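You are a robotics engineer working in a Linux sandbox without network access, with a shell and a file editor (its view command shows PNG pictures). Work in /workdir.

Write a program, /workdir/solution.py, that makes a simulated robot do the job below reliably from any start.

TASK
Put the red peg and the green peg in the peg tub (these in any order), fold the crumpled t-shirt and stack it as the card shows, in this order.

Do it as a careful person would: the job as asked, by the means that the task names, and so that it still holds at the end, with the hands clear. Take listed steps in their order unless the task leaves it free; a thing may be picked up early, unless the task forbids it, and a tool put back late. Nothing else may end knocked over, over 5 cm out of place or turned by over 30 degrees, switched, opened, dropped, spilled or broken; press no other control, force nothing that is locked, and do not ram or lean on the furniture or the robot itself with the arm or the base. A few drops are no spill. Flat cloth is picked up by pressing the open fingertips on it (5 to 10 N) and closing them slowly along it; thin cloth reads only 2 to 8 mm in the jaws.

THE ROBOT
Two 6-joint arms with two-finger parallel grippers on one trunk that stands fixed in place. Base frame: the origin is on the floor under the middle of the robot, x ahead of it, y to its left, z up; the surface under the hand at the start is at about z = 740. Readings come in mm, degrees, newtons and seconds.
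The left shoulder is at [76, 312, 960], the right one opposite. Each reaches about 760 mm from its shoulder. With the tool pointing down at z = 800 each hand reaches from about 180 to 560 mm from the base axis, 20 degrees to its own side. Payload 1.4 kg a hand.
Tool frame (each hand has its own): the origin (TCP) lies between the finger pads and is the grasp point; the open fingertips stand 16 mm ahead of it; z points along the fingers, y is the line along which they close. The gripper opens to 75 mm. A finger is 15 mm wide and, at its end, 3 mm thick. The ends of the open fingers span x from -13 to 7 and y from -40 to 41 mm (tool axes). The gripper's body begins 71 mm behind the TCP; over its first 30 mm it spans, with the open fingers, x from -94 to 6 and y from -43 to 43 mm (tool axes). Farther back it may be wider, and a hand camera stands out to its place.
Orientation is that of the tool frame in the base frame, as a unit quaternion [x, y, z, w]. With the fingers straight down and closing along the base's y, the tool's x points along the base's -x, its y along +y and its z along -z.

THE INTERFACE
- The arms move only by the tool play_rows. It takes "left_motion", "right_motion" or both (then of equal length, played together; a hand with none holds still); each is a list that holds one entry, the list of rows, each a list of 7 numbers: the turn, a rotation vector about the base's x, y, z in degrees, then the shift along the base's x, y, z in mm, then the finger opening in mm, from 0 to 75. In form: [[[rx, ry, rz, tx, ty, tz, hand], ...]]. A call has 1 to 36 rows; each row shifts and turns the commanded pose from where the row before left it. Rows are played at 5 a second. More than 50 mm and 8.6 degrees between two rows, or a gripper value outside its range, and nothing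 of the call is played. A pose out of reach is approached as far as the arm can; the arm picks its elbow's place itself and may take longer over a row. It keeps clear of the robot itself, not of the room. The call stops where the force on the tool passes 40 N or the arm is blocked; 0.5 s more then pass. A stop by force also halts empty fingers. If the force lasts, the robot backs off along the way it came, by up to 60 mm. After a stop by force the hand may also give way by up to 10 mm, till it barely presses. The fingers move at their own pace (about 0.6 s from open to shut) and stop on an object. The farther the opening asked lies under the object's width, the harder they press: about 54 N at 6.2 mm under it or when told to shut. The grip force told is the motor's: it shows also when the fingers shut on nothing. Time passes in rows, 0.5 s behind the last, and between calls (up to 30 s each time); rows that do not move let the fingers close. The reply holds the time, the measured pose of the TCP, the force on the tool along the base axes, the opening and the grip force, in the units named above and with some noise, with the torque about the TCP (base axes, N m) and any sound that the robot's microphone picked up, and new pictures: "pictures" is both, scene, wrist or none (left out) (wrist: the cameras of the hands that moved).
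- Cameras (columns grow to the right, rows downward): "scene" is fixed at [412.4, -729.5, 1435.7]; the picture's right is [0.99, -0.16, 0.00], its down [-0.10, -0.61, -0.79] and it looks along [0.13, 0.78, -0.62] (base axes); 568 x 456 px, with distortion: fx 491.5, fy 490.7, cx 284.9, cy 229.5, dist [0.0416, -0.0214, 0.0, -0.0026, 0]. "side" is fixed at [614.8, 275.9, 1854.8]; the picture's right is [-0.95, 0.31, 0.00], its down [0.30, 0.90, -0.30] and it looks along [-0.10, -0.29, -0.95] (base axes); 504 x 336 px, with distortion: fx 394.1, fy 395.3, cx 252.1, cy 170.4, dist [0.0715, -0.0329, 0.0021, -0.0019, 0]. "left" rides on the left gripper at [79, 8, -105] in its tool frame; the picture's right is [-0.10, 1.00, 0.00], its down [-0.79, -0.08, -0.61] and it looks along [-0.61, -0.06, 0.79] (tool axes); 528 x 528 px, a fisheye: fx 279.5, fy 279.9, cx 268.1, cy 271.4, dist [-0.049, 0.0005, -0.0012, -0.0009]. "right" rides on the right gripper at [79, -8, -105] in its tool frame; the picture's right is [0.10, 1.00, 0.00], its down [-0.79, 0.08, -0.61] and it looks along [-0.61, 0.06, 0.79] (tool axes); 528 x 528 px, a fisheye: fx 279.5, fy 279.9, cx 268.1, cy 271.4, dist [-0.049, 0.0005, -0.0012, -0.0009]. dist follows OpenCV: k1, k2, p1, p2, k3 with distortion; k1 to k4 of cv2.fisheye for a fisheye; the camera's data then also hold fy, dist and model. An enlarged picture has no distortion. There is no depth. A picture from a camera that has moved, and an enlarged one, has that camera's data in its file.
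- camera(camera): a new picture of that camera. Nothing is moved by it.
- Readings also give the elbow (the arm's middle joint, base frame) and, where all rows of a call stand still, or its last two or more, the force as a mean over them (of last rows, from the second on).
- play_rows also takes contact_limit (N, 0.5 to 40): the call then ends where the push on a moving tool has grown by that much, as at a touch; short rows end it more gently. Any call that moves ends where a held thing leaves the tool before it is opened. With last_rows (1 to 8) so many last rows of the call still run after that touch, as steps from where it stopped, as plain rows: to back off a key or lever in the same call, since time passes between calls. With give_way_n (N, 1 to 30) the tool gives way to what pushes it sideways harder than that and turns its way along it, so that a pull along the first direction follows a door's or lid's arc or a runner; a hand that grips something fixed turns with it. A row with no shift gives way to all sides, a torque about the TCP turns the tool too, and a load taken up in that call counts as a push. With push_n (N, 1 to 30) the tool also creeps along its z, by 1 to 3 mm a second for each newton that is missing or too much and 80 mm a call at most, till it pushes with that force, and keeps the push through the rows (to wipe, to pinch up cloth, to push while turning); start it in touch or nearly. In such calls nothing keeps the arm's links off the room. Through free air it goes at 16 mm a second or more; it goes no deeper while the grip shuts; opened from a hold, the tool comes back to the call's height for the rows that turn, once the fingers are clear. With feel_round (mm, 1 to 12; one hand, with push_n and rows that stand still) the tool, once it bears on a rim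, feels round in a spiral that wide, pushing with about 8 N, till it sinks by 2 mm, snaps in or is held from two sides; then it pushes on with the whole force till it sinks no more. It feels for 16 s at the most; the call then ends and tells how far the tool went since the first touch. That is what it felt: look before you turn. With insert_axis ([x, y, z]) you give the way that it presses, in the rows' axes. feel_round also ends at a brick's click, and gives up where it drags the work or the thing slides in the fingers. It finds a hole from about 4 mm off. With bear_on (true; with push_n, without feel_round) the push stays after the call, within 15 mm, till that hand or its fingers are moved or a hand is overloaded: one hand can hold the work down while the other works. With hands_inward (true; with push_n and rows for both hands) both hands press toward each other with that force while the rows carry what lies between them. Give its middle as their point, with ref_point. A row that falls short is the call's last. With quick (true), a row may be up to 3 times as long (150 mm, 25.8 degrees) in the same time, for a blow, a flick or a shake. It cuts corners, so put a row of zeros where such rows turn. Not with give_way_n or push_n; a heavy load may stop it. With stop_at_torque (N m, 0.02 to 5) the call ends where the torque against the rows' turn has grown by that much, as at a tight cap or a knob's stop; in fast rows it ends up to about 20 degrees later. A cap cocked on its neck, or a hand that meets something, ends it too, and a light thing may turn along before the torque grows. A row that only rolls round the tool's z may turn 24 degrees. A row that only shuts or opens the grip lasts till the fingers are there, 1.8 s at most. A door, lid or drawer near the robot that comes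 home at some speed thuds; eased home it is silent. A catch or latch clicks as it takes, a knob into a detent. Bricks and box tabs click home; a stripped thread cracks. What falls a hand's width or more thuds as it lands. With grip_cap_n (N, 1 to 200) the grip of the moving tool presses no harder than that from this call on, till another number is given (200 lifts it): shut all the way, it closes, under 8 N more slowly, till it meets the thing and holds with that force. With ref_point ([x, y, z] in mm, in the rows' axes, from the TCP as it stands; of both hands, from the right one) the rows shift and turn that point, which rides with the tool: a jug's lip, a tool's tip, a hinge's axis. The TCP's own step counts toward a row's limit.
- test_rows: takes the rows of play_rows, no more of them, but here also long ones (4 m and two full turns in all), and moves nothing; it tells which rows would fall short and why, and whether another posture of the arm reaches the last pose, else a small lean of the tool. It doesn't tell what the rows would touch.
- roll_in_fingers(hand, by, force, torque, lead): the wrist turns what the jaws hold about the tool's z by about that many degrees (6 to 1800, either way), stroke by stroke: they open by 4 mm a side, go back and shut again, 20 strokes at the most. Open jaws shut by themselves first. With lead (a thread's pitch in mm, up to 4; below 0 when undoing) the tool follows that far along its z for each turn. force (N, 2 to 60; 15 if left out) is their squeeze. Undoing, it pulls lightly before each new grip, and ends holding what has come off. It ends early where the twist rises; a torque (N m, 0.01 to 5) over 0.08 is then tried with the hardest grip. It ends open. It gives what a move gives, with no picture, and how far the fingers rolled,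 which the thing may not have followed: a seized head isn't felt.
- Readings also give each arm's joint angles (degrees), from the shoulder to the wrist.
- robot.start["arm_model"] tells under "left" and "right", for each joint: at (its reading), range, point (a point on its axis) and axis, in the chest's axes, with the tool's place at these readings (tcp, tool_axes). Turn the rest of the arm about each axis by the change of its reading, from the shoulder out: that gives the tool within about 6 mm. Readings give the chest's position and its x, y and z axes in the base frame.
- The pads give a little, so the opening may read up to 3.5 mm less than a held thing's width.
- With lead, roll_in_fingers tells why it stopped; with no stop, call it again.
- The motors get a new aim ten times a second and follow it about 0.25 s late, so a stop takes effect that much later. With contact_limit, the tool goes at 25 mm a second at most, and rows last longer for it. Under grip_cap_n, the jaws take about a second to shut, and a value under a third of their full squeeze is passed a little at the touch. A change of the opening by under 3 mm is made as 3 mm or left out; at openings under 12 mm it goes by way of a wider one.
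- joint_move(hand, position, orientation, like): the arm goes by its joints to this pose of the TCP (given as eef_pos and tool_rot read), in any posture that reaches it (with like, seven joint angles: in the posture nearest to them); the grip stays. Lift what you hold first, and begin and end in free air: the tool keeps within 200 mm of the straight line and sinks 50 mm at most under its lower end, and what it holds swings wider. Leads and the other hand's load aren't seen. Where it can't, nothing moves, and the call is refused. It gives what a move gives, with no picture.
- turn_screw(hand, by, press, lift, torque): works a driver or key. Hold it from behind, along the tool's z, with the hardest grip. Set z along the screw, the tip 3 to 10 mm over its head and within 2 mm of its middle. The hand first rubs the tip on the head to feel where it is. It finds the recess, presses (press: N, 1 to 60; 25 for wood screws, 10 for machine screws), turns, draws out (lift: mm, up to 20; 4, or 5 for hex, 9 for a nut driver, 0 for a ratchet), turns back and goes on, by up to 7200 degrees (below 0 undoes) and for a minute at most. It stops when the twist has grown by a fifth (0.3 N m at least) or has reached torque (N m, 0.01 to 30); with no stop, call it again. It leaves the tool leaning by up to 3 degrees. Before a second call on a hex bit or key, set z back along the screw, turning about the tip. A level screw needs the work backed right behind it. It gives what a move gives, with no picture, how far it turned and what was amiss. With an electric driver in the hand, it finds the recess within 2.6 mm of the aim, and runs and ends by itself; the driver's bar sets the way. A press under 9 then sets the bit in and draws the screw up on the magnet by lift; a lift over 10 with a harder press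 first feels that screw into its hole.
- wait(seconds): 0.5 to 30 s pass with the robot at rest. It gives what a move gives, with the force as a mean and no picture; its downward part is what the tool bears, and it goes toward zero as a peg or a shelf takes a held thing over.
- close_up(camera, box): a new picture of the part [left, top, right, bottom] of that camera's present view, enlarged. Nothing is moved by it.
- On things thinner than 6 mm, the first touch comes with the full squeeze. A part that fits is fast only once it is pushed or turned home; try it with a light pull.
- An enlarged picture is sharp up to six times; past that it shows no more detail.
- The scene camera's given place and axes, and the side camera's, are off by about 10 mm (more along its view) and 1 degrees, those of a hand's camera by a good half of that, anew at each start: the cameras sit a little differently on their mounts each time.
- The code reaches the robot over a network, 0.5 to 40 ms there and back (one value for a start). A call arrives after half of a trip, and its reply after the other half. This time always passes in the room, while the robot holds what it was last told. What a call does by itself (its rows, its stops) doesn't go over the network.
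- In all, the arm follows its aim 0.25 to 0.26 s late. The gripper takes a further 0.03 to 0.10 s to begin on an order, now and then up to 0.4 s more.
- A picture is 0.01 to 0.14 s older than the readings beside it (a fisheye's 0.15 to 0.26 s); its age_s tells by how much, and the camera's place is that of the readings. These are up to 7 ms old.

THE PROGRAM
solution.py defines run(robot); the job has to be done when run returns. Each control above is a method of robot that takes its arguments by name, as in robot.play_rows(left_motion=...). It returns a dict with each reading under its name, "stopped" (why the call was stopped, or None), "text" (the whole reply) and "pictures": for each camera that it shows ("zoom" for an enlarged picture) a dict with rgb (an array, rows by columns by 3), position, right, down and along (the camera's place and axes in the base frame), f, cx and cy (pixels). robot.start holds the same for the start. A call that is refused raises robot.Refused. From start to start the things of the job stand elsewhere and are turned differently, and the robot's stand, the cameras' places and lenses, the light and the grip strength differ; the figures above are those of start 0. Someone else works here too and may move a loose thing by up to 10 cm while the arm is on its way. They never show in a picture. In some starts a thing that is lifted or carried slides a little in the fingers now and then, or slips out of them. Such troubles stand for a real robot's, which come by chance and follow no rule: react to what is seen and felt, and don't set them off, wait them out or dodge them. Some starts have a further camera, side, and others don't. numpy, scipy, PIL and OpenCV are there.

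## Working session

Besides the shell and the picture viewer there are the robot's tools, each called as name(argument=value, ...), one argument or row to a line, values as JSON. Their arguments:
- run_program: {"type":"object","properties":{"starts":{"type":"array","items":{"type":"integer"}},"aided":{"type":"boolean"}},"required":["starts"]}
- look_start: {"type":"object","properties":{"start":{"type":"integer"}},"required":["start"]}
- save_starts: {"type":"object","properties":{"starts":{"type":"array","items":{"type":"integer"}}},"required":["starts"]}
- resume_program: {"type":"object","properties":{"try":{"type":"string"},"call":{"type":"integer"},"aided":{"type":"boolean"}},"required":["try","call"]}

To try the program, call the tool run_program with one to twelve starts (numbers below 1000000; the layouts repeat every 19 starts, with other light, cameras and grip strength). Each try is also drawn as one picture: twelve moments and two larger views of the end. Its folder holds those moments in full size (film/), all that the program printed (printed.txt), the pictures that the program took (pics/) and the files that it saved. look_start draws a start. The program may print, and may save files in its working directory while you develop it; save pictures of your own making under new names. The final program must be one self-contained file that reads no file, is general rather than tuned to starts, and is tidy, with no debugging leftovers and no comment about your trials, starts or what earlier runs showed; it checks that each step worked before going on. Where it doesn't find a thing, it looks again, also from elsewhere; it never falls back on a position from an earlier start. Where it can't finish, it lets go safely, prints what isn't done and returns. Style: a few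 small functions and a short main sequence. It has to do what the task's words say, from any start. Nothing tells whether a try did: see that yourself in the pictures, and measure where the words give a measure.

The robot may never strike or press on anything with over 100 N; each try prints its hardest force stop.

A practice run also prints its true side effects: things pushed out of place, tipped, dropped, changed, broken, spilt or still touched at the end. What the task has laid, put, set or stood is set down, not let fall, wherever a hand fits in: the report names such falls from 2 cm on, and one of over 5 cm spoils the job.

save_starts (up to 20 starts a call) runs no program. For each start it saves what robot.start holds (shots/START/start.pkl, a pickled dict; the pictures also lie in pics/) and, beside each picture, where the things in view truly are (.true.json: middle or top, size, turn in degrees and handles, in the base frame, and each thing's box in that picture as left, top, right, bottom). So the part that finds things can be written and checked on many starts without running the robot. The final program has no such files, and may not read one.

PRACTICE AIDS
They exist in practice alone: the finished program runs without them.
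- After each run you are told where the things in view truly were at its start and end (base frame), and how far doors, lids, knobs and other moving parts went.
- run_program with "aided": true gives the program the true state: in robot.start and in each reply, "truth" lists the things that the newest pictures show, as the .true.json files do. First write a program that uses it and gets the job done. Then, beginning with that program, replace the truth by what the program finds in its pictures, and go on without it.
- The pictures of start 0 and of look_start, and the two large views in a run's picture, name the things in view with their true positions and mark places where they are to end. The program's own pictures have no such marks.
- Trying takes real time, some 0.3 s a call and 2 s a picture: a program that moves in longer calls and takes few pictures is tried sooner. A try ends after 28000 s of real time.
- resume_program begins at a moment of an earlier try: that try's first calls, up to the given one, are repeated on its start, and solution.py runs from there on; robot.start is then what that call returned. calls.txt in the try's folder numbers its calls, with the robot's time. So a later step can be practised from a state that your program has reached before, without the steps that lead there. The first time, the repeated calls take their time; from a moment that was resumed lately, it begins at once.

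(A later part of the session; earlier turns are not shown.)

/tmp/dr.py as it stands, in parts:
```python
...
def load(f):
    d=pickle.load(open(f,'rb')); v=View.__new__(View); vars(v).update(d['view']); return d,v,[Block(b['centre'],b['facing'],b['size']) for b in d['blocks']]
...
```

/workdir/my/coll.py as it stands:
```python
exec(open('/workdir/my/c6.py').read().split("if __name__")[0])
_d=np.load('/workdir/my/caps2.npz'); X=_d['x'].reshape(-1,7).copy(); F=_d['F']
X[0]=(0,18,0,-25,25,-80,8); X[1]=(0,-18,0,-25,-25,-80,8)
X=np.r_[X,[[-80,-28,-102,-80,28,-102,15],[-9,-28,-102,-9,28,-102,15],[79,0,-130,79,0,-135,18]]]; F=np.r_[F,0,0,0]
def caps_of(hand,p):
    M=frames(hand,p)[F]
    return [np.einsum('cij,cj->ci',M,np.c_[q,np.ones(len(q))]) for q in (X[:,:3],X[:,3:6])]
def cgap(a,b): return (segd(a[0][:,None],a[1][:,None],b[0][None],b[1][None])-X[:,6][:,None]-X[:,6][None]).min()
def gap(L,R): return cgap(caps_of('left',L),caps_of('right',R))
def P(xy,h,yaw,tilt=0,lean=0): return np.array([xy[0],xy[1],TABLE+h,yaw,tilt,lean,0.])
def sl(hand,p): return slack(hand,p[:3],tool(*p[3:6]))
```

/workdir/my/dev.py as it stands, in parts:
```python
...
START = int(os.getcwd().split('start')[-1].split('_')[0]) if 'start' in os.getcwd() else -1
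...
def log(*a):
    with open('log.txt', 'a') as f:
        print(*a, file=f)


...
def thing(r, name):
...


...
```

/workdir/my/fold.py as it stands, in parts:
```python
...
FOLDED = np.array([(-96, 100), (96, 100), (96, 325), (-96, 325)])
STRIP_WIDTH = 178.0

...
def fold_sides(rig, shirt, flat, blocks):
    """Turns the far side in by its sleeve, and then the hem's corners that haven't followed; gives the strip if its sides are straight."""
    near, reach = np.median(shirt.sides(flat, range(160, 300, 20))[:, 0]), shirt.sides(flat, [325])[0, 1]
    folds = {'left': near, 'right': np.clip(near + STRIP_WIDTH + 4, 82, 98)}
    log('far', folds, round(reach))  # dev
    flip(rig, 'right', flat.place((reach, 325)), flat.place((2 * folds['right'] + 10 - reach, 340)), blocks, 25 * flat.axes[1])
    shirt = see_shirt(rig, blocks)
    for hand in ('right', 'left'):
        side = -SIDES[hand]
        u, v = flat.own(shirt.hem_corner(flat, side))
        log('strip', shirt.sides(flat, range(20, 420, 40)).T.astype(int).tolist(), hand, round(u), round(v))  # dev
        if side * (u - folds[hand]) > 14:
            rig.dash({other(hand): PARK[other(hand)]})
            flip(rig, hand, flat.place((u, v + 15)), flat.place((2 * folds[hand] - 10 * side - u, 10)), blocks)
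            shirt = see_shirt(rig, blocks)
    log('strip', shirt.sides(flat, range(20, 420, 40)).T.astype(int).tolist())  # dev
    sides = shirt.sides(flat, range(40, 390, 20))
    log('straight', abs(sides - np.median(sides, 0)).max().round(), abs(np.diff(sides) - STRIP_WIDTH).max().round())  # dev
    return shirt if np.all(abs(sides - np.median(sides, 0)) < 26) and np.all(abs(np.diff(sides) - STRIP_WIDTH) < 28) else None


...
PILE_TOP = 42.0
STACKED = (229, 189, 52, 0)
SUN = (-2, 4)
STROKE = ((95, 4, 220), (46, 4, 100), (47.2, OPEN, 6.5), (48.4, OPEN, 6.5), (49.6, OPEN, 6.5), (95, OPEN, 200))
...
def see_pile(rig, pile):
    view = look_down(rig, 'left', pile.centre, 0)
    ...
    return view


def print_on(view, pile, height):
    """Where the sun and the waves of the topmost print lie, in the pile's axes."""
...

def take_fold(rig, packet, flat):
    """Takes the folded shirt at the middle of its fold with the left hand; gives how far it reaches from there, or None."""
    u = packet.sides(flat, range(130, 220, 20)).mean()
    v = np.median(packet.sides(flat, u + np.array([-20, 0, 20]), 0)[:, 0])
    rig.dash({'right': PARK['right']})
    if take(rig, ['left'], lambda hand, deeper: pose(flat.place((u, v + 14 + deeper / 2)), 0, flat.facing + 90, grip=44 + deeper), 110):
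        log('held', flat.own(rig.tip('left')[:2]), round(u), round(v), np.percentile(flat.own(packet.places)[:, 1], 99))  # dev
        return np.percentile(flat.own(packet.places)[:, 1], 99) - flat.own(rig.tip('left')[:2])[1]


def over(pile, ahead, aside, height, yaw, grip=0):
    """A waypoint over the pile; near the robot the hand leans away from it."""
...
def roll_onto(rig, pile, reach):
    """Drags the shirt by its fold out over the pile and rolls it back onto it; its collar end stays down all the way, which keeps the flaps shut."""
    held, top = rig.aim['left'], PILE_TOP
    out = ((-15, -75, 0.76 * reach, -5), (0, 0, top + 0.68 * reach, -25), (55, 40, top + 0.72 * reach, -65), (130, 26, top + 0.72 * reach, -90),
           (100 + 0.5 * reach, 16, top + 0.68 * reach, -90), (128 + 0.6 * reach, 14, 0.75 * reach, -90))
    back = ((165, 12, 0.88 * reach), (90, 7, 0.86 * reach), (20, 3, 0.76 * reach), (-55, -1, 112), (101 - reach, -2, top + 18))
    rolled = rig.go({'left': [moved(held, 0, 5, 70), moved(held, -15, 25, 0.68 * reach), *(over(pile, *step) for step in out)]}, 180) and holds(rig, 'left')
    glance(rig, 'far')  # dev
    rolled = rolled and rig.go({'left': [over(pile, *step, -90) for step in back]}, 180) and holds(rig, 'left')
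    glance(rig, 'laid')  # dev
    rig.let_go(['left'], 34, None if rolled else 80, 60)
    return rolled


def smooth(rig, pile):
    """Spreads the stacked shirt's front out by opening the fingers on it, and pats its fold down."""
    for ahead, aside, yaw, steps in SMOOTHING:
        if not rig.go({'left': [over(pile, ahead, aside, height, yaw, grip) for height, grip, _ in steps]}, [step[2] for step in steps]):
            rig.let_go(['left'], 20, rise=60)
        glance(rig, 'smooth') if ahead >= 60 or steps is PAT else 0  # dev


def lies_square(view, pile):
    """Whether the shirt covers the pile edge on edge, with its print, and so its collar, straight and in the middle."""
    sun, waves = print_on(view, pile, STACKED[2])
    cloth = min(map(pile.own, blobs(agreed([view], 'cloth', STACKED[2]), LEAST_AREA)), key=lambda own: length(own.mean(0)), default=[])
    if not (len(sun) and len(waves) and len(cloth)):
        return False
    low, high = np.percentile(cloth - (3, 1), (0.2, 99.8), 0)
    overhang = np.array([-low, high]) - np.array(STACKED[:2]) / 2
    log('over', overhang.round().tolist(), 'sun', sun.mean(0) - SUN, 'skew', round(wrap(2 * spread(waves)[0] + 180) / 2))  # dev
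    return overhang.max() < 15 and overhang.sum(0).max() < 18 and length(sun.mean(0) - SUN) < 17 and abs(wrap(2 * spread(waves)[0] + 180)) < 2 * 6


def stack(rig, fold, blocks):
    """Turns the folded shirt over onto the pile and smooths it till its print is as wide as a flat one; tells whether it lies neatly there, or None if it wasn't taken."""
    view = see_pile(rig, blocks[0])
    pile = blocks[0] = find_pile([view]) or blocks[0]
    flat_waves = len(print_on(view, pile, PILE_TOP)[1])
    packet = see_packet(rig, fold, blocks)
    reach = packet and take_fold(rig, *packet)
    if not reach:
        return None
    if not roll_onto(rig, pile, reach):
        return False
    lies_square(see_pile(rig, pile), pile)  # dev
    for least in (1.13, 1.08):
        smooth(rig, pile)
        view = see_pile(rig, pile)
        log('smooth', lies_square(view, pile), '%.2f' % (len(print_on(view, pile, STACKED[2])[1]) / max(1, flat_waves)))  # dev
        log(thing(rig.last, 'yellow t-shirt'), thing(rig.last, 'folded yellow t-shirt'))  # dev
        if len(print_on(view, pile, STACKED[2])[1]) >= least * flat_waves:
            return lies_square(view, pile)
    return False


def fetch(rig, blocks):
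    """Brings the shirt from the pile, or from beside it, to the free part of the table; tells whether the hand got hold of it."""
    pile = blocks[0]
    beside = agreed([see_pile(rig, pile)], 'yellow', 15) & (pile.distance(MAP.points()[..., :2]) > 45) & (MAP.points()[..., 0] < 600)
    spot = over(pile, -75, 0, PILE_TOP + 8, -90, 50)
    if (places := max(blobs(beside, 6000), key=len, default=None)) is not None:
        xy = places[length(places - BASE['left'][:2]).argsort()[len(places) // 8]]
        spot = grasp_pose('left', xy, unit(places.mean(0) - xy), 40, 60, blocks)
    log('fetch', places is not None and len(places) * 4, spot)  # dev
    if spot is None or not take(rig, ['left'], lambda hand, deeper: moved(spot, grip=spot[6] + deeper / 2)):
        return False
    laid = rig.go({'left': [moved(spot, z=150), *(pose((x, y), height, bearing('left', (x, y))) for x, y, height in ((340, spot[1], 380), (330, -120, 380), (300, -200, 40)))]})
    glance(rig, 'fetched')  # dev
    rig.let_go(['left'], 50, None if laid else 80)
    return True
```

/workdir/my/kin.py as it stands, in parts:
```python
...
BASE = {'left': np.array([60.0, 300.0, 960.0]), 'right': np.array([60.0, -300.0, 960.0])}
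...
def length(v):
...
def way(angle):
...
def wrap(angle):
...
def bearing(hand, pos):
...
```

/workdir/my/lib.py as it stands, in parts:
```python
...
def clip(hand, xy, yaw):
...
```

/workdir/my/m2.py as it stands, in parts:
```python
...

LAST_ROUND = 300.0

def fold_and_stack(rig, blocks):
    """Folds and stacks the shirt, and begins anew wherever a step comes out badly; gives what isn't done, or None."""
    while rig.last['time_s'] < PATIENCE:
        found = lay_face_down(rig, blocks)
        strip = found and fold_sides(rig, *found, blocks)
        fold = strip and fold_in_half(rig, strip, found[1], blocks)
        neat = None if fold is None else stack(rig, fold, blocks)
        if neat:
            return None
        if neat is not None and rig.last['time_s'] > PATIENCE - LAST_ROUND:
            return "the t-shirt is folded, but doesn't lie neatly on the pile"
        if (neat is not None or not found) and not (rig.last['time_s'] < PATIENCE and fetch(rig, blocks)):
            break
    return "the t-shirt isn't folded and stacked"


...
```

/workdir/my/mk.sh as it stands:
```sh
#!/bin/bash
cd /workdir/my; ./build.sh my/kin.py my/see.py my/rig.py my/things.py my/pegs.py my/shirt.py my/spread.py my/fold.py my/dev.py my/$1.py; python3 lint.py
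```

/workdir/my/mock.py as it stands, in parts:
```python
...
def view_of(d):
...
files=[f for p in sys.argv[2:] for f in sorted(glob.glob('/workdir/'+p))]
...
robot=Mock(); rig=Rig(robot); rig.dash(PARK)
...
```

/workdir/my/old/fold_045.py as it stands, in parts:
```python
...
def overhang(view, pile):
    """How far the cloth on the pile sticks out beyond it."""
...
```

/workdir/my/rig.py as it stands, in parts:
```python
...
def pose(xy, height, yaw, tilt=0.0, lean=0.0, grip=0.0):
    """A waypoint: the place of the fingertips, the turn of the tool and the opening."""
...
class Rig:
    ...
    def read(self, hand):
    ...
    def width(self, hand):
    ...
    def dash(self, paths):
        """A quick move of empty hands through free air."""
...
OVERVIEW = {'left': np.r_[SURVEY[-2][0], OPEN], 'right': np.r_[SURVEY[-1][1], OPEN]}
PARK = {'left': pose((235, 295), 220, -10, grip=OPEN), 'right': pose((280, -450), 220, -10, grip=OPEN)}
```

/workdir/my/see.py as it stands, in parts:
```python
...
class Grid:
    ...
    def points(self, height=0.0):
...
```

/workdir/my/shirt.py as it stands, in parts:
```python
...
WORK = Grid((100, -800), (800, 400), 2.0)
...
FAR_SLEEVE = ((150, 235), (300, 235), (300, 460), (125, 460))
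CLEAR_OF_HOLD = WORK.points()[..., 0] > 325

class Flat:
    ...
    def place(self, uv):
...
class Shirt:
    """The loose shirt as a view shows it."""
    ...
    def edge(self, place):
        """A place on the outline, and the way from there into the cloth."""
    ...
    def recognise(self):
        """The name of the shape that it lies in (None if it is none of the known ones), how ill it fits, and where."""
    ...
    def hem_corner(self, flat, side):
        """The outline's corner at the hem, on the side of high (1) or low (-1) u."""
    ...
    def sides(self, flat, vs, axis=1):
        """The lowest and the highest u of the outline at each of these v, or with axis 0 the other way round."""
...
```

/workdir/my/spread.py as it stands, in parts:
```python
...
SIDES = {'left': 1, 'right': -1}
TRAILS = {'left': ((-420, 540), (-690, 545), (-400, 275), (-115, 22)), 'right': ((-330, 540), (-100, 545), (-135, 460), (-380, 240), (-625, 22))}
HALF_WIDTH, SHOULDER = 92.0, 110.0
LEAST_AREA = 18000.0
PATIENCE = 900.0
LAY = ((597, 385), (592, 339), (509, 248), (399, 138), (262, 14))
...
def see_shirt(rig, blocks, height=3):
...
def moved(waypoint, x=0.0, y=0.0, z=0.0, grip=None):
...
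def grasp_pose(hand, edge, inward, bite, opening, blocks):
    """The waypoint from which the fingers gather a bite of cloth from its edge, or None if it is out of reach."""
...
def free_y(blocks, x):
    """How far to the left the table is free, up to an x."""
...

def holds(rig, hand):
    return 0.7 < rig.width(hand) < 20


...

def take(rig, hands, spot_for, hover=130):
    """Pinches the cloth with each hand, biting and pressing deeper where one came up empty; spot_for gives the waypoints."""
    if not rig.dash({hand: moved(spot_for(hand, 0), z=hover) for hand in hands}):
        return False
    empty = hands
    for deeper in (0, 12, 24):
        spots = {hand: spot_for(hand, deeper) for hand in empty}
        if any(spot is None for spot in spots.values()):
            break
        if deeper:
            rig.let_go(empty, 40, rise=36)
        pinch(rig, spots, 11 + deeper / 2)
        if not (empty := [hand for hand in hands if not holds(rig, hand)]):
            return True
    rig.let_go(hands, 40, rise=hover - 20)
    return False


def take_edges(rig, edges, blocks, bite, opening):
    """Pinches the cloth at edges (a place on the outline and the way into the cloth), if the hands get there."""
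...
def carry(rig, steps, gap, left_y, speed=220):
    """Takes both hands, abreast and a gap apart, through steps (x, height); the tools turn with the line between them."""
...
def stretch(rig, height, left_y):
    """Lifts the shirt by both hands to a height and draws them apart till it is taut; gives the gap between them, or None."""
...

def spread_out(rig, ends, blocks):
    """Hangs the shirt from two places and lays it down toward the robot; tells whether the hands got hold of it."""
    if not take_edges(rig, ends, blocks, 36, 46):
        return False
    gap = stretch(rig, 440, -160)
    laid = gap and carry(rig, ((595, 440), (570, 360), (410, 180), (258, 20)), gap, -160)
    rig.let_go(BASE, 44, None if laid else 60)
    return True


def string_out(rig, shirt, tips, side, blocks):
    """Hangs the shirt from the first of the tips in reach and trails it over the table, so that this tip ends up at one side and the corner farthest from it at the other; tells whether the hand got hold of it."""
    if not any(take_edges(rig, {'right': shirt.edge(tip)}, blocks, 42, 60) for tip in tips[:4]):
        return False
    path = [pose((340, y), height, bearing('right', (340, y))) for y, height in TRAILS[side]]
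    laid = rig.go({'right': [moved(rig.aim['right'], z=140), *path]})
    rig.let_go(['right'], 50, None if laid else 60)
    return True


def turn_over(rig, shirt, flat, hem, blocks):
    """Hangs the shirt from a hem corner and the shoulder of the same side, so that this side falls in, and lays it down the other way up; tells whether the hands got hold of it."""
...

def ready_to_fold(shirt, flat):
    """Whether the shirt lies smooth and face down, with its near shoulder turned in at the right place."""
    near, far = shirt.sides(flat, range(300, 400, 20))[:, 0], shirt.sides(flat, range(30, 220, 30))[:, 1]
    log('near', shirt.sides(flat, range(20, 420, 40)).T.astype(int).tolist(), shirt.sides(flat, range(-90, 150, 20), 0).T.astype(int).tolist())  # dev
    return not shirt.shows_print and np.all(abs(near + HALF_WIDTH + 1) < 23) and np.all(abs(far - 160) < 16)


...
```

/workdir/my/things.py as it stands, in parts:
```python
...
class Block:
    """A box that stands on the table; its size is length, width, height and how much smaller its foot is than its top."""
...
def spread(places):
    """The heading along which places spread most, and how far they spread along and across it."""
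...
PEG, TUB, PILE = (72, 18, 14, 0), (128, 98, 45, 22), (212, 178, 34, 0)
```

```bash
cd /workdir && for f in spread fold m2; do cp my/$f.py my/old/${f}_052.py; done && grep -n -A4 "    out = " my/old/fold_051.py && python3 - <<'E'
import re
def sub(path, pairs):
    s=open(path).read()
    for a,b in pairs:
        assert s.count(a)==1,(path,a,s.count(a))
        s=s.replace(a,b)
    open(path,'w').write(s)

s=open('/workdir/my/spread.py').read()
i=s.index('def ready_to_fold')
s=s[:i]+'''def flip_over(rig, shirt, blocks):
    """Hangs the shirt from its far side and lays it down the other way up; tells whether there was room and the hands got hold of it."""
    in_reach = shirt.places[length(shirt.places - BASE['left'][:2]) < 590]
    if not len(in_reach) or free_y(blocks, 600) < -110:
        return False
    return spread_out(rig, {'left': shirt.edge(in_reach[(in_reach @ way(45)).argmax()]), 'right': shirt.edge(shirt.tips(way(-45))[0])}, blocks, 550, -205)


def ready_to_fold(shirt, flat):
    """Whether the shirt lies smooth and face down, with its near side turned in at the right place."""
    shoulder, waist, far = shirt.sides(flat, range(300, 400, 20))[:, 0], shirt.sides(flat, range(60, 300, 40))[:, 0], shirt.sides(flat, range(30, 220, 30))[:, 1]
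    log('near', shirt.sides(flat, range(20, 420, 40)).T.astype(int).tolist(), shirt.sides(flat, range(-90, 150, 20), 0).T.astype(int).tolist())  # dev
    return not shirt.shows_print and np.all(abs(shoulder - NEAR_FOLD) < 23) and np.all(abs(waist - NEAR_FOLD) < 30) and np.all(abs(far - 160) < 16)


def next_hold(shirt, shape, flat, last):
    """The tips to string the shirt out by, the best first, and the side to take that tip to; the aim is a hem corner at the left and the opposite sleeve at the right."""
    if last == 'flipped':
        return shirt.tips(way(45)), 'left'
    tips = shirt.tips(way(-90 * SIDES[last] if last in SIDES else -50))
    if shape in ('yokeless', 'flat' if shirt.shows_print else 'mirrored'):
        return [shirt.hem_corner(flat, 1 if shirt.shows_print else -1), *tips], 'left'
    if last not in SIDES and shirt.area < 60000:
        return shirt.tips(way(-90)), 'left'
    if last == 'spread' and tips[0][0] < HOLD_LINE:
        return shirt.tips(way(0)), 'left'
    return tips, 'right'


def lay_face_down(rig, blocks):
    """Spreads the shirt by its ends till it lies face down with its near side in; gives it and where it lies, or None if it isn't to be had.

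    It comes down without a pleat only if it was strung out face up, so a shirt that came down badly is first flipped."""
    last = None
    while rig.last['time_s'] < PATIENCE and (shirt := see_shirt(rig, blocks)).area > LEAST_AREA:
        shape, misfit, flat = shirt.recognise()
        misfit += FORCE.pop() if FORCE and last == 'turned' else 0  # dev
        if shape == 'flat' and misfit < 0.033 and ready_to_fold(shirt, flat):
            return shirt, flat
        ends = {hand: shirt.edge(shirt.tips(way(90 * side))[0]) for hand, side in SIDES.items()}
        tips, side = next_hold(shirt, shape, flat, last)
        if shape == 'diagonal' and last != 'flipped' and turn_over(rig, shirt, flat, ends['left'], blocks):
            last = 'turned'
        elif (last == 'turned' or shape == 'flat' and last not in SIDES and not shirt.shows_print) and flip_over(rig, shirt, blocks):
            last = 'flipped'
        elif last in SIDES and length(ends['left'][0] - ends['right'][0]) > 420 and spread_out(rig, ends, blocks):
            last = 'spread'
        elif string_out(rig, shirt, tips, side, blocks):
            last = side
        else:
            return None
        log('did', last)  # dev
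'''
open('/workdir/my/spread.py','w').write(s)
sub('/workdir/my/spread.py',[
("HALF_WIDTH, SHOULDER = 92.0, 110.0","NEAR_FOLD, SHOULDER = -93.0, 110.0"),
("PATIENCE = 900.0","PATIENCE = 520.0"),
("def holds(rig, hand):\n    return 0.7 < rig.width(hand) < 20","def holds(rig, hand, least=0.7):\n    return least < rig.width(hand) < 20"),
("def take(rig, hands, spot_for, hover=130):","def take(rig, hands, spot_for, hover=130, least=0.7):"),
("where one came up empty; spot_for","where one came up with too little; spot_for"),
("if not holds(rig, hand)]):","if not holds(rig, hand, least)]):"),
("def spread_out(rig, ends, blocks):","def spread_out(rig, ends, blocks, far=595, left_y=-160):"),
("    gap = stretch(rig, 440, -160)\n    laid = gap and carry(rig, ((595, 440), (570, 360), (410, 180), (258, 20)), gap, -160)",
 "    gap = stretch(rig, 440, left_y)\n    laid = gap and carry(rig, [(far + share * (258 - far), height) for share, height in ((0, 440), (0.074, 360), (0.55, 180), (1, 20))], gap, left_y)"),
("    if not any(take_edges(rig, {'right': shirt.edge(tip)}, blocks, 42, 60) for tip in tips[:4]):",
 "    in_reach = (edge for edge in map(shirt.edge, tips) if grasp_pose('right', *edge, 42, 60, blocks) is not None)\n    if not any(take_edges(rig, {'right': edge}, blocks, 42, 60) for edge in itertools.islice(in_reach, 4)):"),
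])
sub('/workdir/my/shirt.py',[("CLEAR_OF_HOLD = WORK.points()[..., 0] > 325","HOLD_LINE = 325.0\nCLEAR_OF_HOLD = WORK.points()[..., 0] > HOLD_LINE")])
sub('/workdir/my/fold.py',[
("np.clip(near + STRIP_WIDTH + 4, 82, 98)","np.clip(near + STRIP_WIDTH + 5, 86, 98)"),
("STRIP_WIDTH = 178.0","STRIP_WIDTH = 180.0"),
("grip=44 + deeper), 110):","grip=44 + deeper), 110, 2.9):"),
('"""Takes the folded shirt at the middle of its fold with the left hand;','"""Takes all layers of the folded shirt at the middle of its fold with the left hand;'),
("(130, 26, top + 0.72 * reach, -90),\n           (100 + 0.5 * reach, 16, top + 0.68 * reach, -90), (128 + 0.6 * reach, 14, 0.75 * reach, -90))",
 "(130, 33, top + 0.72 * reach, -90),\n           (100 + 0.5 * reach, 26, top + 0.68 * reach, -90), (128 + 0.6 * reach, 24, 0.75 * reach, -90))"),
("((165, 12, 0.88 * reach), (90, 7, 0.86 * reach), (20, 3, 0.76 * reach), (-55, -1, 112), (101 - reach, -2, top + 18))",
 "((165, 21, 0.88 * reach), (90, 14, 0.86 * reach), (20, 8, 0.76 * reach), (-55, 3, 112), (101 - reach, 1, top + 18))"),
("""    log('over', overhang.round().tolist(), 'sun', sun.mean(0) - SUN, 'skew', round(wrap(2 * spread(waves)[0] + 180) / 2))  # dev
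    return overhang.max() < 15 and overhang.sum(0).max() < 18 and length(sun.mean(0) - SUN) < 17 and abs(wrap(2 * spread(waves)[0] + 180)) < 2 * 6""",
"""    offset, skew = sun.mean(0) - SUN, wrap(2 * spread(waves)[0] + 180) / 2
    collar = offset[1] + SUN_TO_COLLAR * np.radians(skew)
    log('over', overhang.round().tolist(), 'sun', offset, 'skew', round(skew), 'collar', round(collar))  # dev
    return overhang.max() < 19 and overhang.sum(0).max() < 22 and np.all(abs(offset) < (18, 22)) and abs(collar) < 21 and abs(skew) < 7"""),
("SUN = (-2, 4)","SUN, SUN_TO_COLLAR = (-2, 4), 115.0"),
("""    for least in (1.13, 1.08):
        smooth(rig, pile)
        view = see_pile(rig, pile)
        log('smooth', lies_square(view, pile), '%.2f' % (len(print_on(view, pile, STACKED[2])[1]) / max(1, flat_waves)))  # dev
        log(thing(rig.last, 'yellow t-shirt'), thing(rig.last, 'folded yellow t-shirt'))  # dev
        if len(print_on(view, pile, STACKED[2])[1]) >= least * flat_waves:
            return lies_square(view, pile)
    return False
""","""    smooth(rig, pile)
    view = see_pile(rig, pile)
    log('smooth', lies_square(view, pile), '%.2f' % (len(print_on(view, pile, STACKED[2])[1]) / max(1, flat_waves)))  # dev
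    log(thing(rig.last, 'yellow t-shirt'), thing(rig.last, 'folded yellow t-shirt'))  # dev
    return len(print_on(view, pile, STACKED[2])[1]) > 1.06 * flat_waves and lies_square(view, pile)
"""),
("and smooths it till its print is as wide as a flat one; tells whether it lies neatly there,","and smooths it; tells whether it lies square there, with its print as wide as a flat one,"),
("    spot = over(pile, -75, 0, PILE_TOP + 8, -90, 50)\n","    spot = over(pile, -20, 0, PILE_TOP + 8, -90, 50)\n    spot = over(pile, *FETCH_AT, 50)  # dev\n"),
("[moved(spot, z=150), *(pose((x, y), height, bearing('left', (x, y))) for x, y, height in ((340, spot[1], 380), (330, -120, 380), (300, -200, 40)))]",
 "[moved(rig.aim['left'], z=150), *(pose((350, y), height, bearing('left', (350, y))) for y, height in ((spot[1], 420), (-170, 420), (-220, 50)))]"),
])
sub('/workdir/my/m2.py',[
("        strip = found and fold_sides","        if rig.last['time_s'] > 450:  # dev\n            break  # dev\n        strip = found and fold_sides"),
("        if neat:\n","        neat = neat and log('NEAT') or (None if neat is None else False)  # dev\n        if neat:\n"),
("LAST_ROUND = 300.0","LAST_ROUND = 40.0"),
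])
s=open('/workdir/my/dev.py').read()
s+='''
ORDER = [20, 21, 24, 25, 26, 29, 30, 32, 33, 35, 36, 37]
INDEX = ORDER.index(START) if START in ORDER else 0
FORCE = [1.0] * (INDEX % 2)
FETCH_AT = [(-75, 0, PILE_TOP + 8, -90), (10, 0, PILE_TOP + 8, -90), (-20, 0, PILE_TOP + 14, 0)][INDEX // 2 % 3]
'''
open('/workdir/my/dev.py','w').write(s)
E
my/mk.sh m2; tail -22 my/dev.py; cat my/mock.py | head -70; cat /tmp/e5.py
```

```text
123:    out = ((-15, -75, 0.76 * reach, -5), (0, 0, top + 0.68 * reach, -25), (55, 45, top + 0.72 * reach, -65), (130, 32, top + 0.72 * reach, -90),
124-           (100 + 0.5 * reach, 22, top + 0.68 * reach, -90), (128 + 0.6 * reach, 20, 0.75 * reach, -90))
125-    back = ((165, 18, 0.88 * reach), (90, 12, 0.86 * reach), (20, 6, 0.76 * reach), (-50, 0, 112), (-90, 0, top + 18))
126-    rolled = rig.go({'left': [moved(held, 0, 5, 70), moved(held, -15, 25, 0.68 * reach), *(over(pile, *step) for step in out)]}, 180) and holds(rig, 'left')
127-    glance(rig, 'far')  # dev
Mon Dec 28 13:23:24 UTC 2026
unused: ['CALLS', 'restore']
lines 1280
    import sys
    tag = tag or {'lay_face_down': 'look', 'fold_sides': 'strip', 'trim': 'strip', 'see_packet': 'packet'}.get(sys._getframe(2).f_code.co_name, 'other')
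    rig.last['truth'] = rig.robot.camera(camera='scene').get('truth', []) if AIDED[0] else []
    keep(tag, rig, view=view, blocks=[vars(b) for b in blocks], **data)


AIDED = [True]


def glance(rig, tag):
    if AIDED[0]:
        r = rig.robot.camera(camera='scene')
        from PIL import Image
        SEQ[0] += 1
        Image.fromarray(r['pictures']['scene']['rgb']).save('p%02d_%s.png' % (SEQ[0], tag))
        for t in thing(r, 'yellow t-shirt'):
            log('##', tag, 't=%.1f' % rig.last['time_s'], 'top', t['top_z'], np.array(t['own_corners'] + [t['neck']]).astype(int).tolist())

ORDER = [20, 21, 24, 25, 26, 29, 30, 32, 33, 35, 36, 37]
INDEX = ORDER.index(START) if START in ORDER else 0
FORCE = [1.0] * (INDEX % 2)
FETCH_AT = [(-75, 0, PILE_TOP + 8, -90), (10, 0, PILE_TOP + 8, -90), (-20, 0, PILE_TOP + 14, 0)][INDEX // 2 % 3]
"""python3 my/mock.py 'expr' view-globs... : dry run of solution.py pieces with saved views"""
import sys,glob,pickle,os
os.makedirs('/tmp/mock_start16',exist_ok=True); os.chdir('/tmp/mock_start16'); os.system('rm -f *')
C={}; exec(open("/workdir/my/coll.py").read(),C)
exec(open('/workdir/solution.py').read())
def view_of(d):
    v=View.__new__(View); vars(v).update(d); return v
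files=[f for p in sys.argv[2:] for f in sorted(glob.glob('/workdir/'+p))]
class Mock:
    def __init__(s):
        s.start=pickle.load(open('/workdir/shots/16/start.pkl','rb')); s.r=dict(s.start); s.t=0
    def play_rows(s,left_motion=None,right_motion=None,**k):
        r=s.r=dict(s.r,stopped=None,text=''); n=len((left_motion or right_motion)[0]); worst=99; where=None
        assert not(left_motion and right_motion) or len(left_motion[0])==len(right_motion[0])
        for i in range(n):
            P={}
            for h,m in (('left',left_motion),('right',right_motion)):
                if m:
                    row=np.array(m[0][i]); lim=3 if k.get('quick') else 1
                    assert length(row[:3])<=8.6*lim and length(row[3:6])<=50*lim and 0<=row[6]<=75,(h,row)
                    r[h+'_eef_pos']=np.array(r[h+'_eef_pos'])+row[3:6]; r[h+'_tool_rot']=(Rot.from_rotvec(row[:3],degrees=True)*Rot.from_quat(r[h+'_tool_rot'])).as_quat(); r[h+'_grip_width']=max(row[6],WIDTH)
                R=Rot.from_quat(r[h+'_tool_rot']).as_matrix(); tip=r[h+'_eef_pos']+R@TIP
                if m and slack(h,tip,R)<0: r['text']+=' SLACK %s %d %s %.0f'%(h,i,np.int32(tip),slack(h,tip,R))
                y,t,l=Rot.from_matrix(R@tool(0)).as_euler('ZYX',degrees=True); P[h]=np.r_[tip,y,-t,l,0]
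            g=C['gap'](P['left'],P['right']); where=(i,np.int32(P['left']),np.int32(P['right'])) if g<worst else where; worst=min(worst,g)
        if worst<32: r['text']+=' GAP %.0f %s %s %s'%(worst,*where)
        s.t+=n/5+.5; r['time_s']=s.t; return r
    def test_rows(s,**k):
        kept,t=dict(s.r),s.t; r=s.play_rows(**k,quick=True); s.r,s.t=kept,t
        return {'text':'fall short' if 'GAP -' in r['text'] else 'ok'}
    def wait(s,seconds): s.t+=seconds; return s.r
    def camera(s,camera): return {}
WIDTH=3
class Done(Exception): pass
def look(self,hand):
    if not files: raise Done
    d=pickle.load(open(files.pop(0),'rb')); return view_of(d['view'])
Rig.look=look; keep=lambda *a,**k:None
robot=Mock(); rig=Rig(robot); rig.dash(PARK)
blocks=[Block((335,381),3,PILE),Block((601,369),-85,TUB)]
try: exec(sys.argv[1])
except Done: pass
snap=glance=lambda *a,**k:0
for s in (1,5,10,13,14,16,18):
    g=lambda p: sorted(glob.glob('/workdir/runs/051_start%d/k*_%s.pkl'%(s,p)))
    P=g('pile'); files[:]=[P[0],g('packet')[0],P[1],P[2],P[2]]
    d=pickle.load(open(P[-1],'rb')); blocks=[Block(d['blocks'][0]['centre'],d['blocks'][0]['facing'],PILE)]
    log('CASE',s); rig.dash(PARK)
    log('RESULT',stack(rig,np.array([385,-70]),blocks))
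    files[:]=[P[2]]; log('FETCH',fetch(rig,blocks))
    files[:]=[P[0]]; log('FETCH',fetch(rig,blocks)); rig.overview.__func__
    rig.dash({'left': PARK['left'], 'right': OVERVIEW['right']})
```

```bash
cd /workdir && sed -i 's/(130, 33, top/(130, 32, top/; s/0.5 \* reach, 26, top/0.5 * reach, 24, top/; s/0.6 \* reach, 24, 0.75/0.6 * reach, 22, 0.75/; s/(165, 21, 0.88 \* reach), (90, 14, 0.86 \* reach), (20, 8, 0.76 \* reach), (-55, 3, 112), (101 - reach, 1, top/(165, 19, 0.88 * reach), (90, 13, 0.86 * reach), (20, 7, 0.76 * reach), (-55, 2, 112), (101 - reach, 0, top/' my/fold.py && my/mk.sh m2 && cat > /tmp/e7.py <<'E'
snap=glance=lambda *a,**k:0
for s,k in ((2,5),(2,10),(2,15),(2,34),(3,12),(3,15),(7,5),(7,17),(11,7),(11,15),(11,35),(17,39),(17,11),(0,5),(8,5),(6,13)):
    f='/workdir/runs/052_start%d/k%02d_look.pkl'%(s,k); d=pickle.load(open(f,'rb'))
    blocks=[Block(b['centre'],b['facing'],b['size']) for b in d['blocks']]
    sh=Shirt(view_of(d['view']),blocks); rig.dash({'left': PARK['left'], 'right': OVERVIEW['right']})
    log('CASE',s,k,np.array(d['truth']['own_corners'])[[1,2],:2].tolist(),round(free_y(blocks,600)))
    log('RESULT',flip_over(rig,sh,blocks)); rig.dash({'left': PARK['left'], 'right': OVERVIEW['right']})
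E
time python3 my/mock.py "$(cat /tmp/e7.py)"; grep -E "CASE|RESULT|pinch|SLACK|GAP|^can f" /tmp/mock_start16/log.txt | sed 's/array//g' | cut -c1-260
```

```text
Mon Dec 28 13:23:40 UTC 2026
unused: ['CALLS', 'restore']
lines 1280
CASE 2 5 [[511.0, -127.0], [545.0, -461.0]] -48
pinch {'left': ([ 476.8, -126.6,  740. ,  -15.7,   30. ,    0. ,   46. ]), 'right': ([ 547.3, -449. ,  740. ,  -97. ,    0. ,    0. ,   46. ])}
RESULT True
CASE 2 10 [[480.0, -128.0], [566.0, -461.0]] -48
pinch {'left': ([ 462.4, -140.5,  740. ,  -17.6,   30. ,    0. ,   46. ]), 'right': ([ 565.1, -450.2,  740. ,   83.4,    0. ,    0. ,   46. ])}
RESULT True
CASE 2 15 [[246.0, -347.0], [545.0, -448.0]] -48
pinch {'left': ([ 365.5, -122.2,  740. ,  -24.1,   10. ,    0. ,   46. ]), 'right': ([ 541.9, -443.3,  740. ,   63.4,    0. ,    0. ,   46. ])}
RESULT True
CASE 2 34 [[478.0, -110.0], [557.0, -453.0]] -48
pinch {'left': ([ 469.8, -118.1,  740. ,  -45.6,   25. ,    0. ,   46. ]), 'right': ([ 557.5, -440.5,  740. , -105.8,    0. ,    0. ,   46. ])}
RESULT True
CASE 3 12 [[500.0, -142.0], [554.0, -468.0]] 32
pinch {'left': ([ 457.2, -144.7,  740. ,  -18.2,   30. ,    0. ,   46. ]), 'right': ([ 553.2, -465.6,  740. , -108.6,    0. ,    0. ,   46. ])}
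RESULT True
CASE 3 15 [[440.0, -141.0], [550.0, -415.0]] 32
pinch {'left': ([ 441.1, -155. ,  740. ,  -40.1,   25. ,    0. ,   46. ]), 'right': ([ 536.7, -419.7,  740. ,   55.9,    0. ,    0. ,   46. ])}
RESULT True
CASE 7 5 [[471.0, -108.0], [584.0, -428.0]] -192
RESULT False
CASE 7 17 [[439.0, -177.0], [598.0, -442.0]] -192
RESULT False
CASE 11 7 [[478.0, -106.0], [563.0, -454.0]] -9
pinch {'left': ([ 477.9, -112.1,  740. ,  -44.6,   25. ,    0. ,   46. ]), 'right': ([ 565.6, -444.1,  740. , -115.9,    0. ,    0. ,   46. ])}
RESULT True
CASE 11 15 [[419.0, -240.0], [570.0, -432.0]] -9
pinch {'left': ([ 428.9, -167.9,  740. ,  -31.8,   30. ,    0. ,   46. ]), 'right': ([ 569.6, -422.2,  740. , -103.5,    0. ,    0. ,   46. ])}
RESULT True
CASE 11 35 [[508.0, -115.0], [553.0, -471.0]] -9
pinch {'left': ([ 485.4, -121. ,  740. ,  -14.7,   30. ,    0. ,   46. ]), 'right': ([ 563.4, -456.6,  740. ,   82.7,    0. ,    0. ,   46. ])}
RESULT True
CASE 17 39 [[360.0, -123.0], [373.0, -439.0]] -100
pinch {'left': ([ 451.7, -150.8,  740. ,  -19. ,   30. ,    0. ,   46. ]), 'right': ([ 550.1, -464.8,  740. ,   61.4,    0. ,    0. ,   46. ])}
RESULT True
CASE 17 11 [[491.0, -109.0], [582.0, -442.0]] -100
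pinch {'left': ([ 480.4, -116.6,  740. ,  -34.7,   25. ,    0. ,   46. ]), 'right': ([ 573.3, -435.2,  740. ,   85.2,    0. ,    0. ,   46. ])}
RESULT True
CASE 0 5 [[538.0, -120.0], [583.0, -443.0]] 61
pinch {'left': ([ 482.7, -120.9,  740. ,  -14.9,   30. ,    0. ,   46. ]), 'right': ([ 587.5, -444.5,  740. , -125.3,  -10. ,    0. ,   46. ])}
RESULT True
CASE 8 5 [[551.0, -149.0], [539.0, -468.0]] 68
pinch {'left': ([ 455.2, -142.7,  740. ,  -18.2,   30. ,    0. ,   46. ]), 'right': ([ 532.2, -511.6,  740. , -134.1,    0. ,    0. ,   46. ])}
RESULT True
CASE 6 13 [[552.0, -123.0], [558.0, -470.0]] 21
pinch {'left': ([ 480.4, -124.9,  740. ,  -15.3,   30. ,    0. ,   46. ]), 'right': ([ 569. , -477.1,  740. , -129.2,    0. ,    0. ,   46. ])}
RESULT True
real	0m6.035s
user	0m6.141s
sys	0m0.116s
```

```bash
cd /workdir && cat > /tmp/e8.py <<'E'
snap=glance=lambda *a,**k:0
for s in (2,17,6,3):
    fs=sorted(glob.glob('/workdir/runs/052_start%d/k??_look.pkl'%s)); files[:]=fs[:26]; d=pickle.load(open(fs[0],'rb'))
    blocks=[Block(b['centre'],b['facing'],b['size']) for b in d['blocks']]
    log('CASE',s); robot.t=-1e4
    try:
        while True: log('FOUND',bool(lay_face_down(rig,blocks)))
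    except Done: pass
for s in (0,3,4,6,7,8,12,15):
    g=lambda p: sorted(glob.glob('/workdir/runs/052_start%d/k??_%s.pkl'%(s,p)))
    k=g('packet')[0]; P=g('pile'); i=[n for n,p in enumerate(P) if p>k][0]; files[:]=[P[i-1],k,P[i],P[i+1]]
    d=pickle.load(open(P[i],'rb')); blocks=[Block(d['blocks'][0]['centre'],d['blocks'][0]['facing'],PILE)]
    log('CASE',s); rig.dash(PARK)
    log('RESULT',stack(rig,np.array([385,-70]),blocks))
    files[:]=[P[i+1]]; log('FETCH',fetch(rig,blocks))
    rig.dash({'left': PARK['left'], 'right': OVERVIEW['right']})
E
sed -i 's/^WIDTH=3$/WIDTH=3.5/' my/mock.py; time python3 my/mock.py "$(cat /tmp/e8.py)"; grep -E "CASE|RESULT|FOUND|FETCH|^did|^fit|SLACK|GAP|^smooth|^over" /tmp/mock_start16/log.txt | sed -E 's/fit (\w+) .* ([0-9.]+ \w+ [0-9]+)\.0/\1 \2/' | cut -c1-200 | tr '\n' ';' | sed 's/CASE/\nCASE/g'; grep -A8 -m1 "^fetch" /tmp/mock_start16/log.txt | cut -c1-200
```

```text
CASE 2;None 0.115 False 29696;did left;None 0.115 True 48464;did right;None 0.115 True 61024;did spread;diagonal 0.034 True 100432;did turned;flat 0.045 False 99552;did flipped;None 0.115 False 62720;did left;yokeless 0.020 False 104920;did spread;None 0.115 False 49776;did left;diagonal 0.048 False 92848;did turned;flat 0.027 False 100176;did flipped;None 0.115 False 54500;did left;yokeless 0.024 False 103228;did spread;None 0.115 False 52980;did left;diagonal 0.050 False 90536;did turned;None 0.115 False 69576;did flipped;None 0.115 False 62076;did left;diagonal 0.042 False 91572;did turned;flat 0.029 False 100712;did flipped;None 0.115 False 69560;did left;None 0.115 False 69856;did spread;None 0.115 False 73232;did left;None 0.115 False 49180;did spread;None 0.115 False 74844;did left;None 0.115 False 70472;did spread;None 0.115 False 75836;did left;None 0.115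 False 62608;did spread;
CASE 17;None 0.115 False 30456;did left;None 0.115 False 41920;did right;None 0.115 False 64088;did spread;None 0.115 False 62344;did right;None 0.115 False 63548;did spread;None 0.115 False 67672;did right;None 0.115 False 58144;did spread;yokeless 0.033 False 101964;did left;None 0.115 False 65008;did spread;diagonal 0.032 False 93692;did turned;flat 0.025 False 105800;did flipped;None 0.115 False 67964;did left;None 0.115 False 52144;did spread;None 0.115 False 77744;did left;None 0.115 False 63492;did spread;None 0.115 False 64316;did left;None 0.115 False 57292;did spread;None 0.115 False 65116;did left;None 0.115 False 61604;did spread;None 0.115 False 64144;did left;None 0.115 False 64160;did spread;None 0.115 False 66464;did left;None 0.115 False 67060;did spread;None 0.115 True 67324;did right;None 0.115 True 52760;did spread;None 0.115 True 74752;did right;
CASE 6;None 0.115 False 29828;did left;None 0.115 True 47016;did right;None 0.115 True 59272;did right;None 0.115 True 58860;did right;None 0.115 True 60316;did spread;flat 0.075 True 89180;did left;None 0.115 False 61488;did spread;mirrored 0.036 False 100012;did left;None 0.115 False 63188;did spread;diagonal 0.031 True 103636;did turned;flat 0.010 False 117148;FOUND True;FOUND False;FOUND False;FOUND False;FOUND False;FOUND False;FOUND False;FOUND False;FOUND False;FOUND False;FOUND False;FOUND False;FOUND False;FOUND False;FOUND False;FOUND False;
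CASE 3;None 0.115 False 30956;did left;None 0.115 True 46252;did right;None 0.115 False 67448;did spread;None 0.115 False 55016;did left;flat 0.064 False 83816;did spread;None 0.115 False 64604;did right;mirrored 0.041 False 102124;did spread;None 0.115 False 48580;did left;None 0.115 False 100292;did spread;None 0.115 False 56892;did left;diagonal 0.059 False 95364;did turned;flat 0.030 False 104648;did flipped;None 0.115 False 53112;did left;diagonal 0.052 False 91948;did turned;None 0.115 False 84044;did flipped;None 0.115 False 63824;did left;diagonal 0.042 False 98160;did turned;flat 0.012 False 115200;FOUND True;FOUND False;FOUND False;FOUND False;FOUND False;FOUND False;FOUND False;FOUND False;FOUND False;
CASE 0;over [[-1.0, 11.0], [2.0, 5.0]] sun [ 12. -29.] skew 5 collar -19;over [[9.0, 9.0], [9.0, 2.0]] sun [  9.8 -19.1] skew 3 collar -13;smooth True 1.13;over [[9.0, 9.0], [9.0, 2.0]] sun [  9.8 -19.1] skew 3 collar -13;RESULT True;FETCH True;
CASE 3;over [[-2.0, 18.0], [4.0, 1.0]] sun [ 11.6 -25.2] skew -5 collar -36;over [[6.0, 15.0], [3.0, 6.0]] sun [  8.6 -21.5] skew -4 collar -29;smooth False 1.21;over [[6.0, 15.0], [3.0, 6.0]] sun [  8.6 -21.5] skew -4 collar -29;RESULT False;FETCH True;
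CASE 4;over [[-1.0, 11.0], [8.0, -7.0]] sun [ 15.9 -20.9] skew 2 collar -17;over [[5.0, 6.0], [4.0, -0.0]] sun [ 9.3 -7.8] skew 1 collar -7;smooth True 1.18;over [[5.0, 6.0], [4.0, -0.0]] sun [ 9.3 -7.8] skew 1 collar -7;RESULT True;FETCH True;
CASE 6;over [[-12.0, -7.0], [-18.0, 6.0]] sun [ 35.3 -14.1] skew 1 collar -12;over [[-4.0, -7.0], [-18.0, 16.0]] sun [27.1 -1.8] skew 0 collar -2;smooth False 1.15;over [[-4.0, -7.0], [-18.0, 16.0]] sun [27.1 -1.8] skew 0 collar -2;RESULT False;FETCH True;
CASE 7;over [[-0.0, 7.0], [1.0, -9.0]] sun [  5.2 -23.4] skew 4 collar -15;over [[12.0, -0.0], [-6.0, 4.0]] sun [-6.1 -7.9] skew 3 collar -1;smooth True 1.16;over [[12.0, -0.0], [-6.0, 4.0]] sun [-6.1 -7.9] skew 3 collar -1;RESULT True;FETCH True;
CASE 8;over [[3.0, -2.0], [0.0, 10.0]] sun [ -1.2 -14.3] skew 1 collar -12;over [[15.0, 1.0], [-4.0, 11.0]] sun [-11.3 -16.7] skew 3 collar -10;smooth True 0.99;RESULT False;FETCH True;
CASE 12;over [[1.0, 9.0], [0.0, -3.0]] sun [  0.9 -15.1] skew 2 collar -11;over [[9.0, 3.0], [-3.0, 2.0]] sun [-3.7 -7.6] skew 1 collar -5;smooth True 1.14;over [[9.0, 3.0], [-3.0, 2.0]] sun [-3.7 -7.6] skew 1 collar -5;RESULT True;FETCH True;
CASE 15;  [-9179.0|33] l [202 191 860] e[0 0 0 0 0 0] F[-1  1 -1] w34.0 f0  SLACK left 3 [201 190 817] -1;over [[-12.0, 11.0], [8.0, 10.0]] sun [ 16.1 -19.4] skew 1 collar -16;  [-9164.7|33] l [197 121 840] e[0 0 0 0 0 0] F[-1  1 -1] w20.0 f0  SLACK left 14 [196 120 820] -1 SLACK left 20 [196 120 823] -0;  [-9157.2|33] l [196 163 840] e[0 0 0 0 0 0] F[-1  1 -1] w20.0 f0  SLACK left 3 [196 163 820] -1;over [[2.0, 13.0], [5.0, 10.0]] sun [  7.6 -19.8] skew -5 collar -30;smooth False 1.12;over [[2.0, 13.0], [5.0, 10.0]] sun [  7.6 -19.8] skew -5 collar -30;RESULT False;FETCH True;fetch False [262.3 149.7 790.  -88.1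  -0.   -0.   50. ]
  [-9602.2|26] l [262 150 920] e[0 0 0 0 0 0] F[-1  1 -1] w50.0 f0 
pinch {'left': array([262.3, 149.7, 790. , -88.1,  -0. ,  -0. ,  50. ])}
  [-9600.5|26] l [262 150 792] e[0 0 0 0 0 0] F[-1  1 -1] w50.0 f0 
  [-9598.8|26] l [262 150 782] e[0 0 0 0 0 0] F[-1  1 -1] w3.5 f0 
  [-9591.3|26] l [ 350 -220  790] e[0 0 0 0 0 0] F[-1  1 -1] w3.5 f0 
  [-9589.6|26] l [ 350 -220  900] e[0 0 0 0 0 0] F[-1  1 -1] w50.0 f0 
FETCH True
  [-9587.7|26] l [235 295 960] e[0 0 0 0 0 0] F[-1  1 -1] w75.0 f0 r [ 300 -215 1090] e[0 0 0 0 0 0] F[0 0 0] w75.0 f0 
real	0m34.731s
user	0m33.404s
sys	0m1.905s
```

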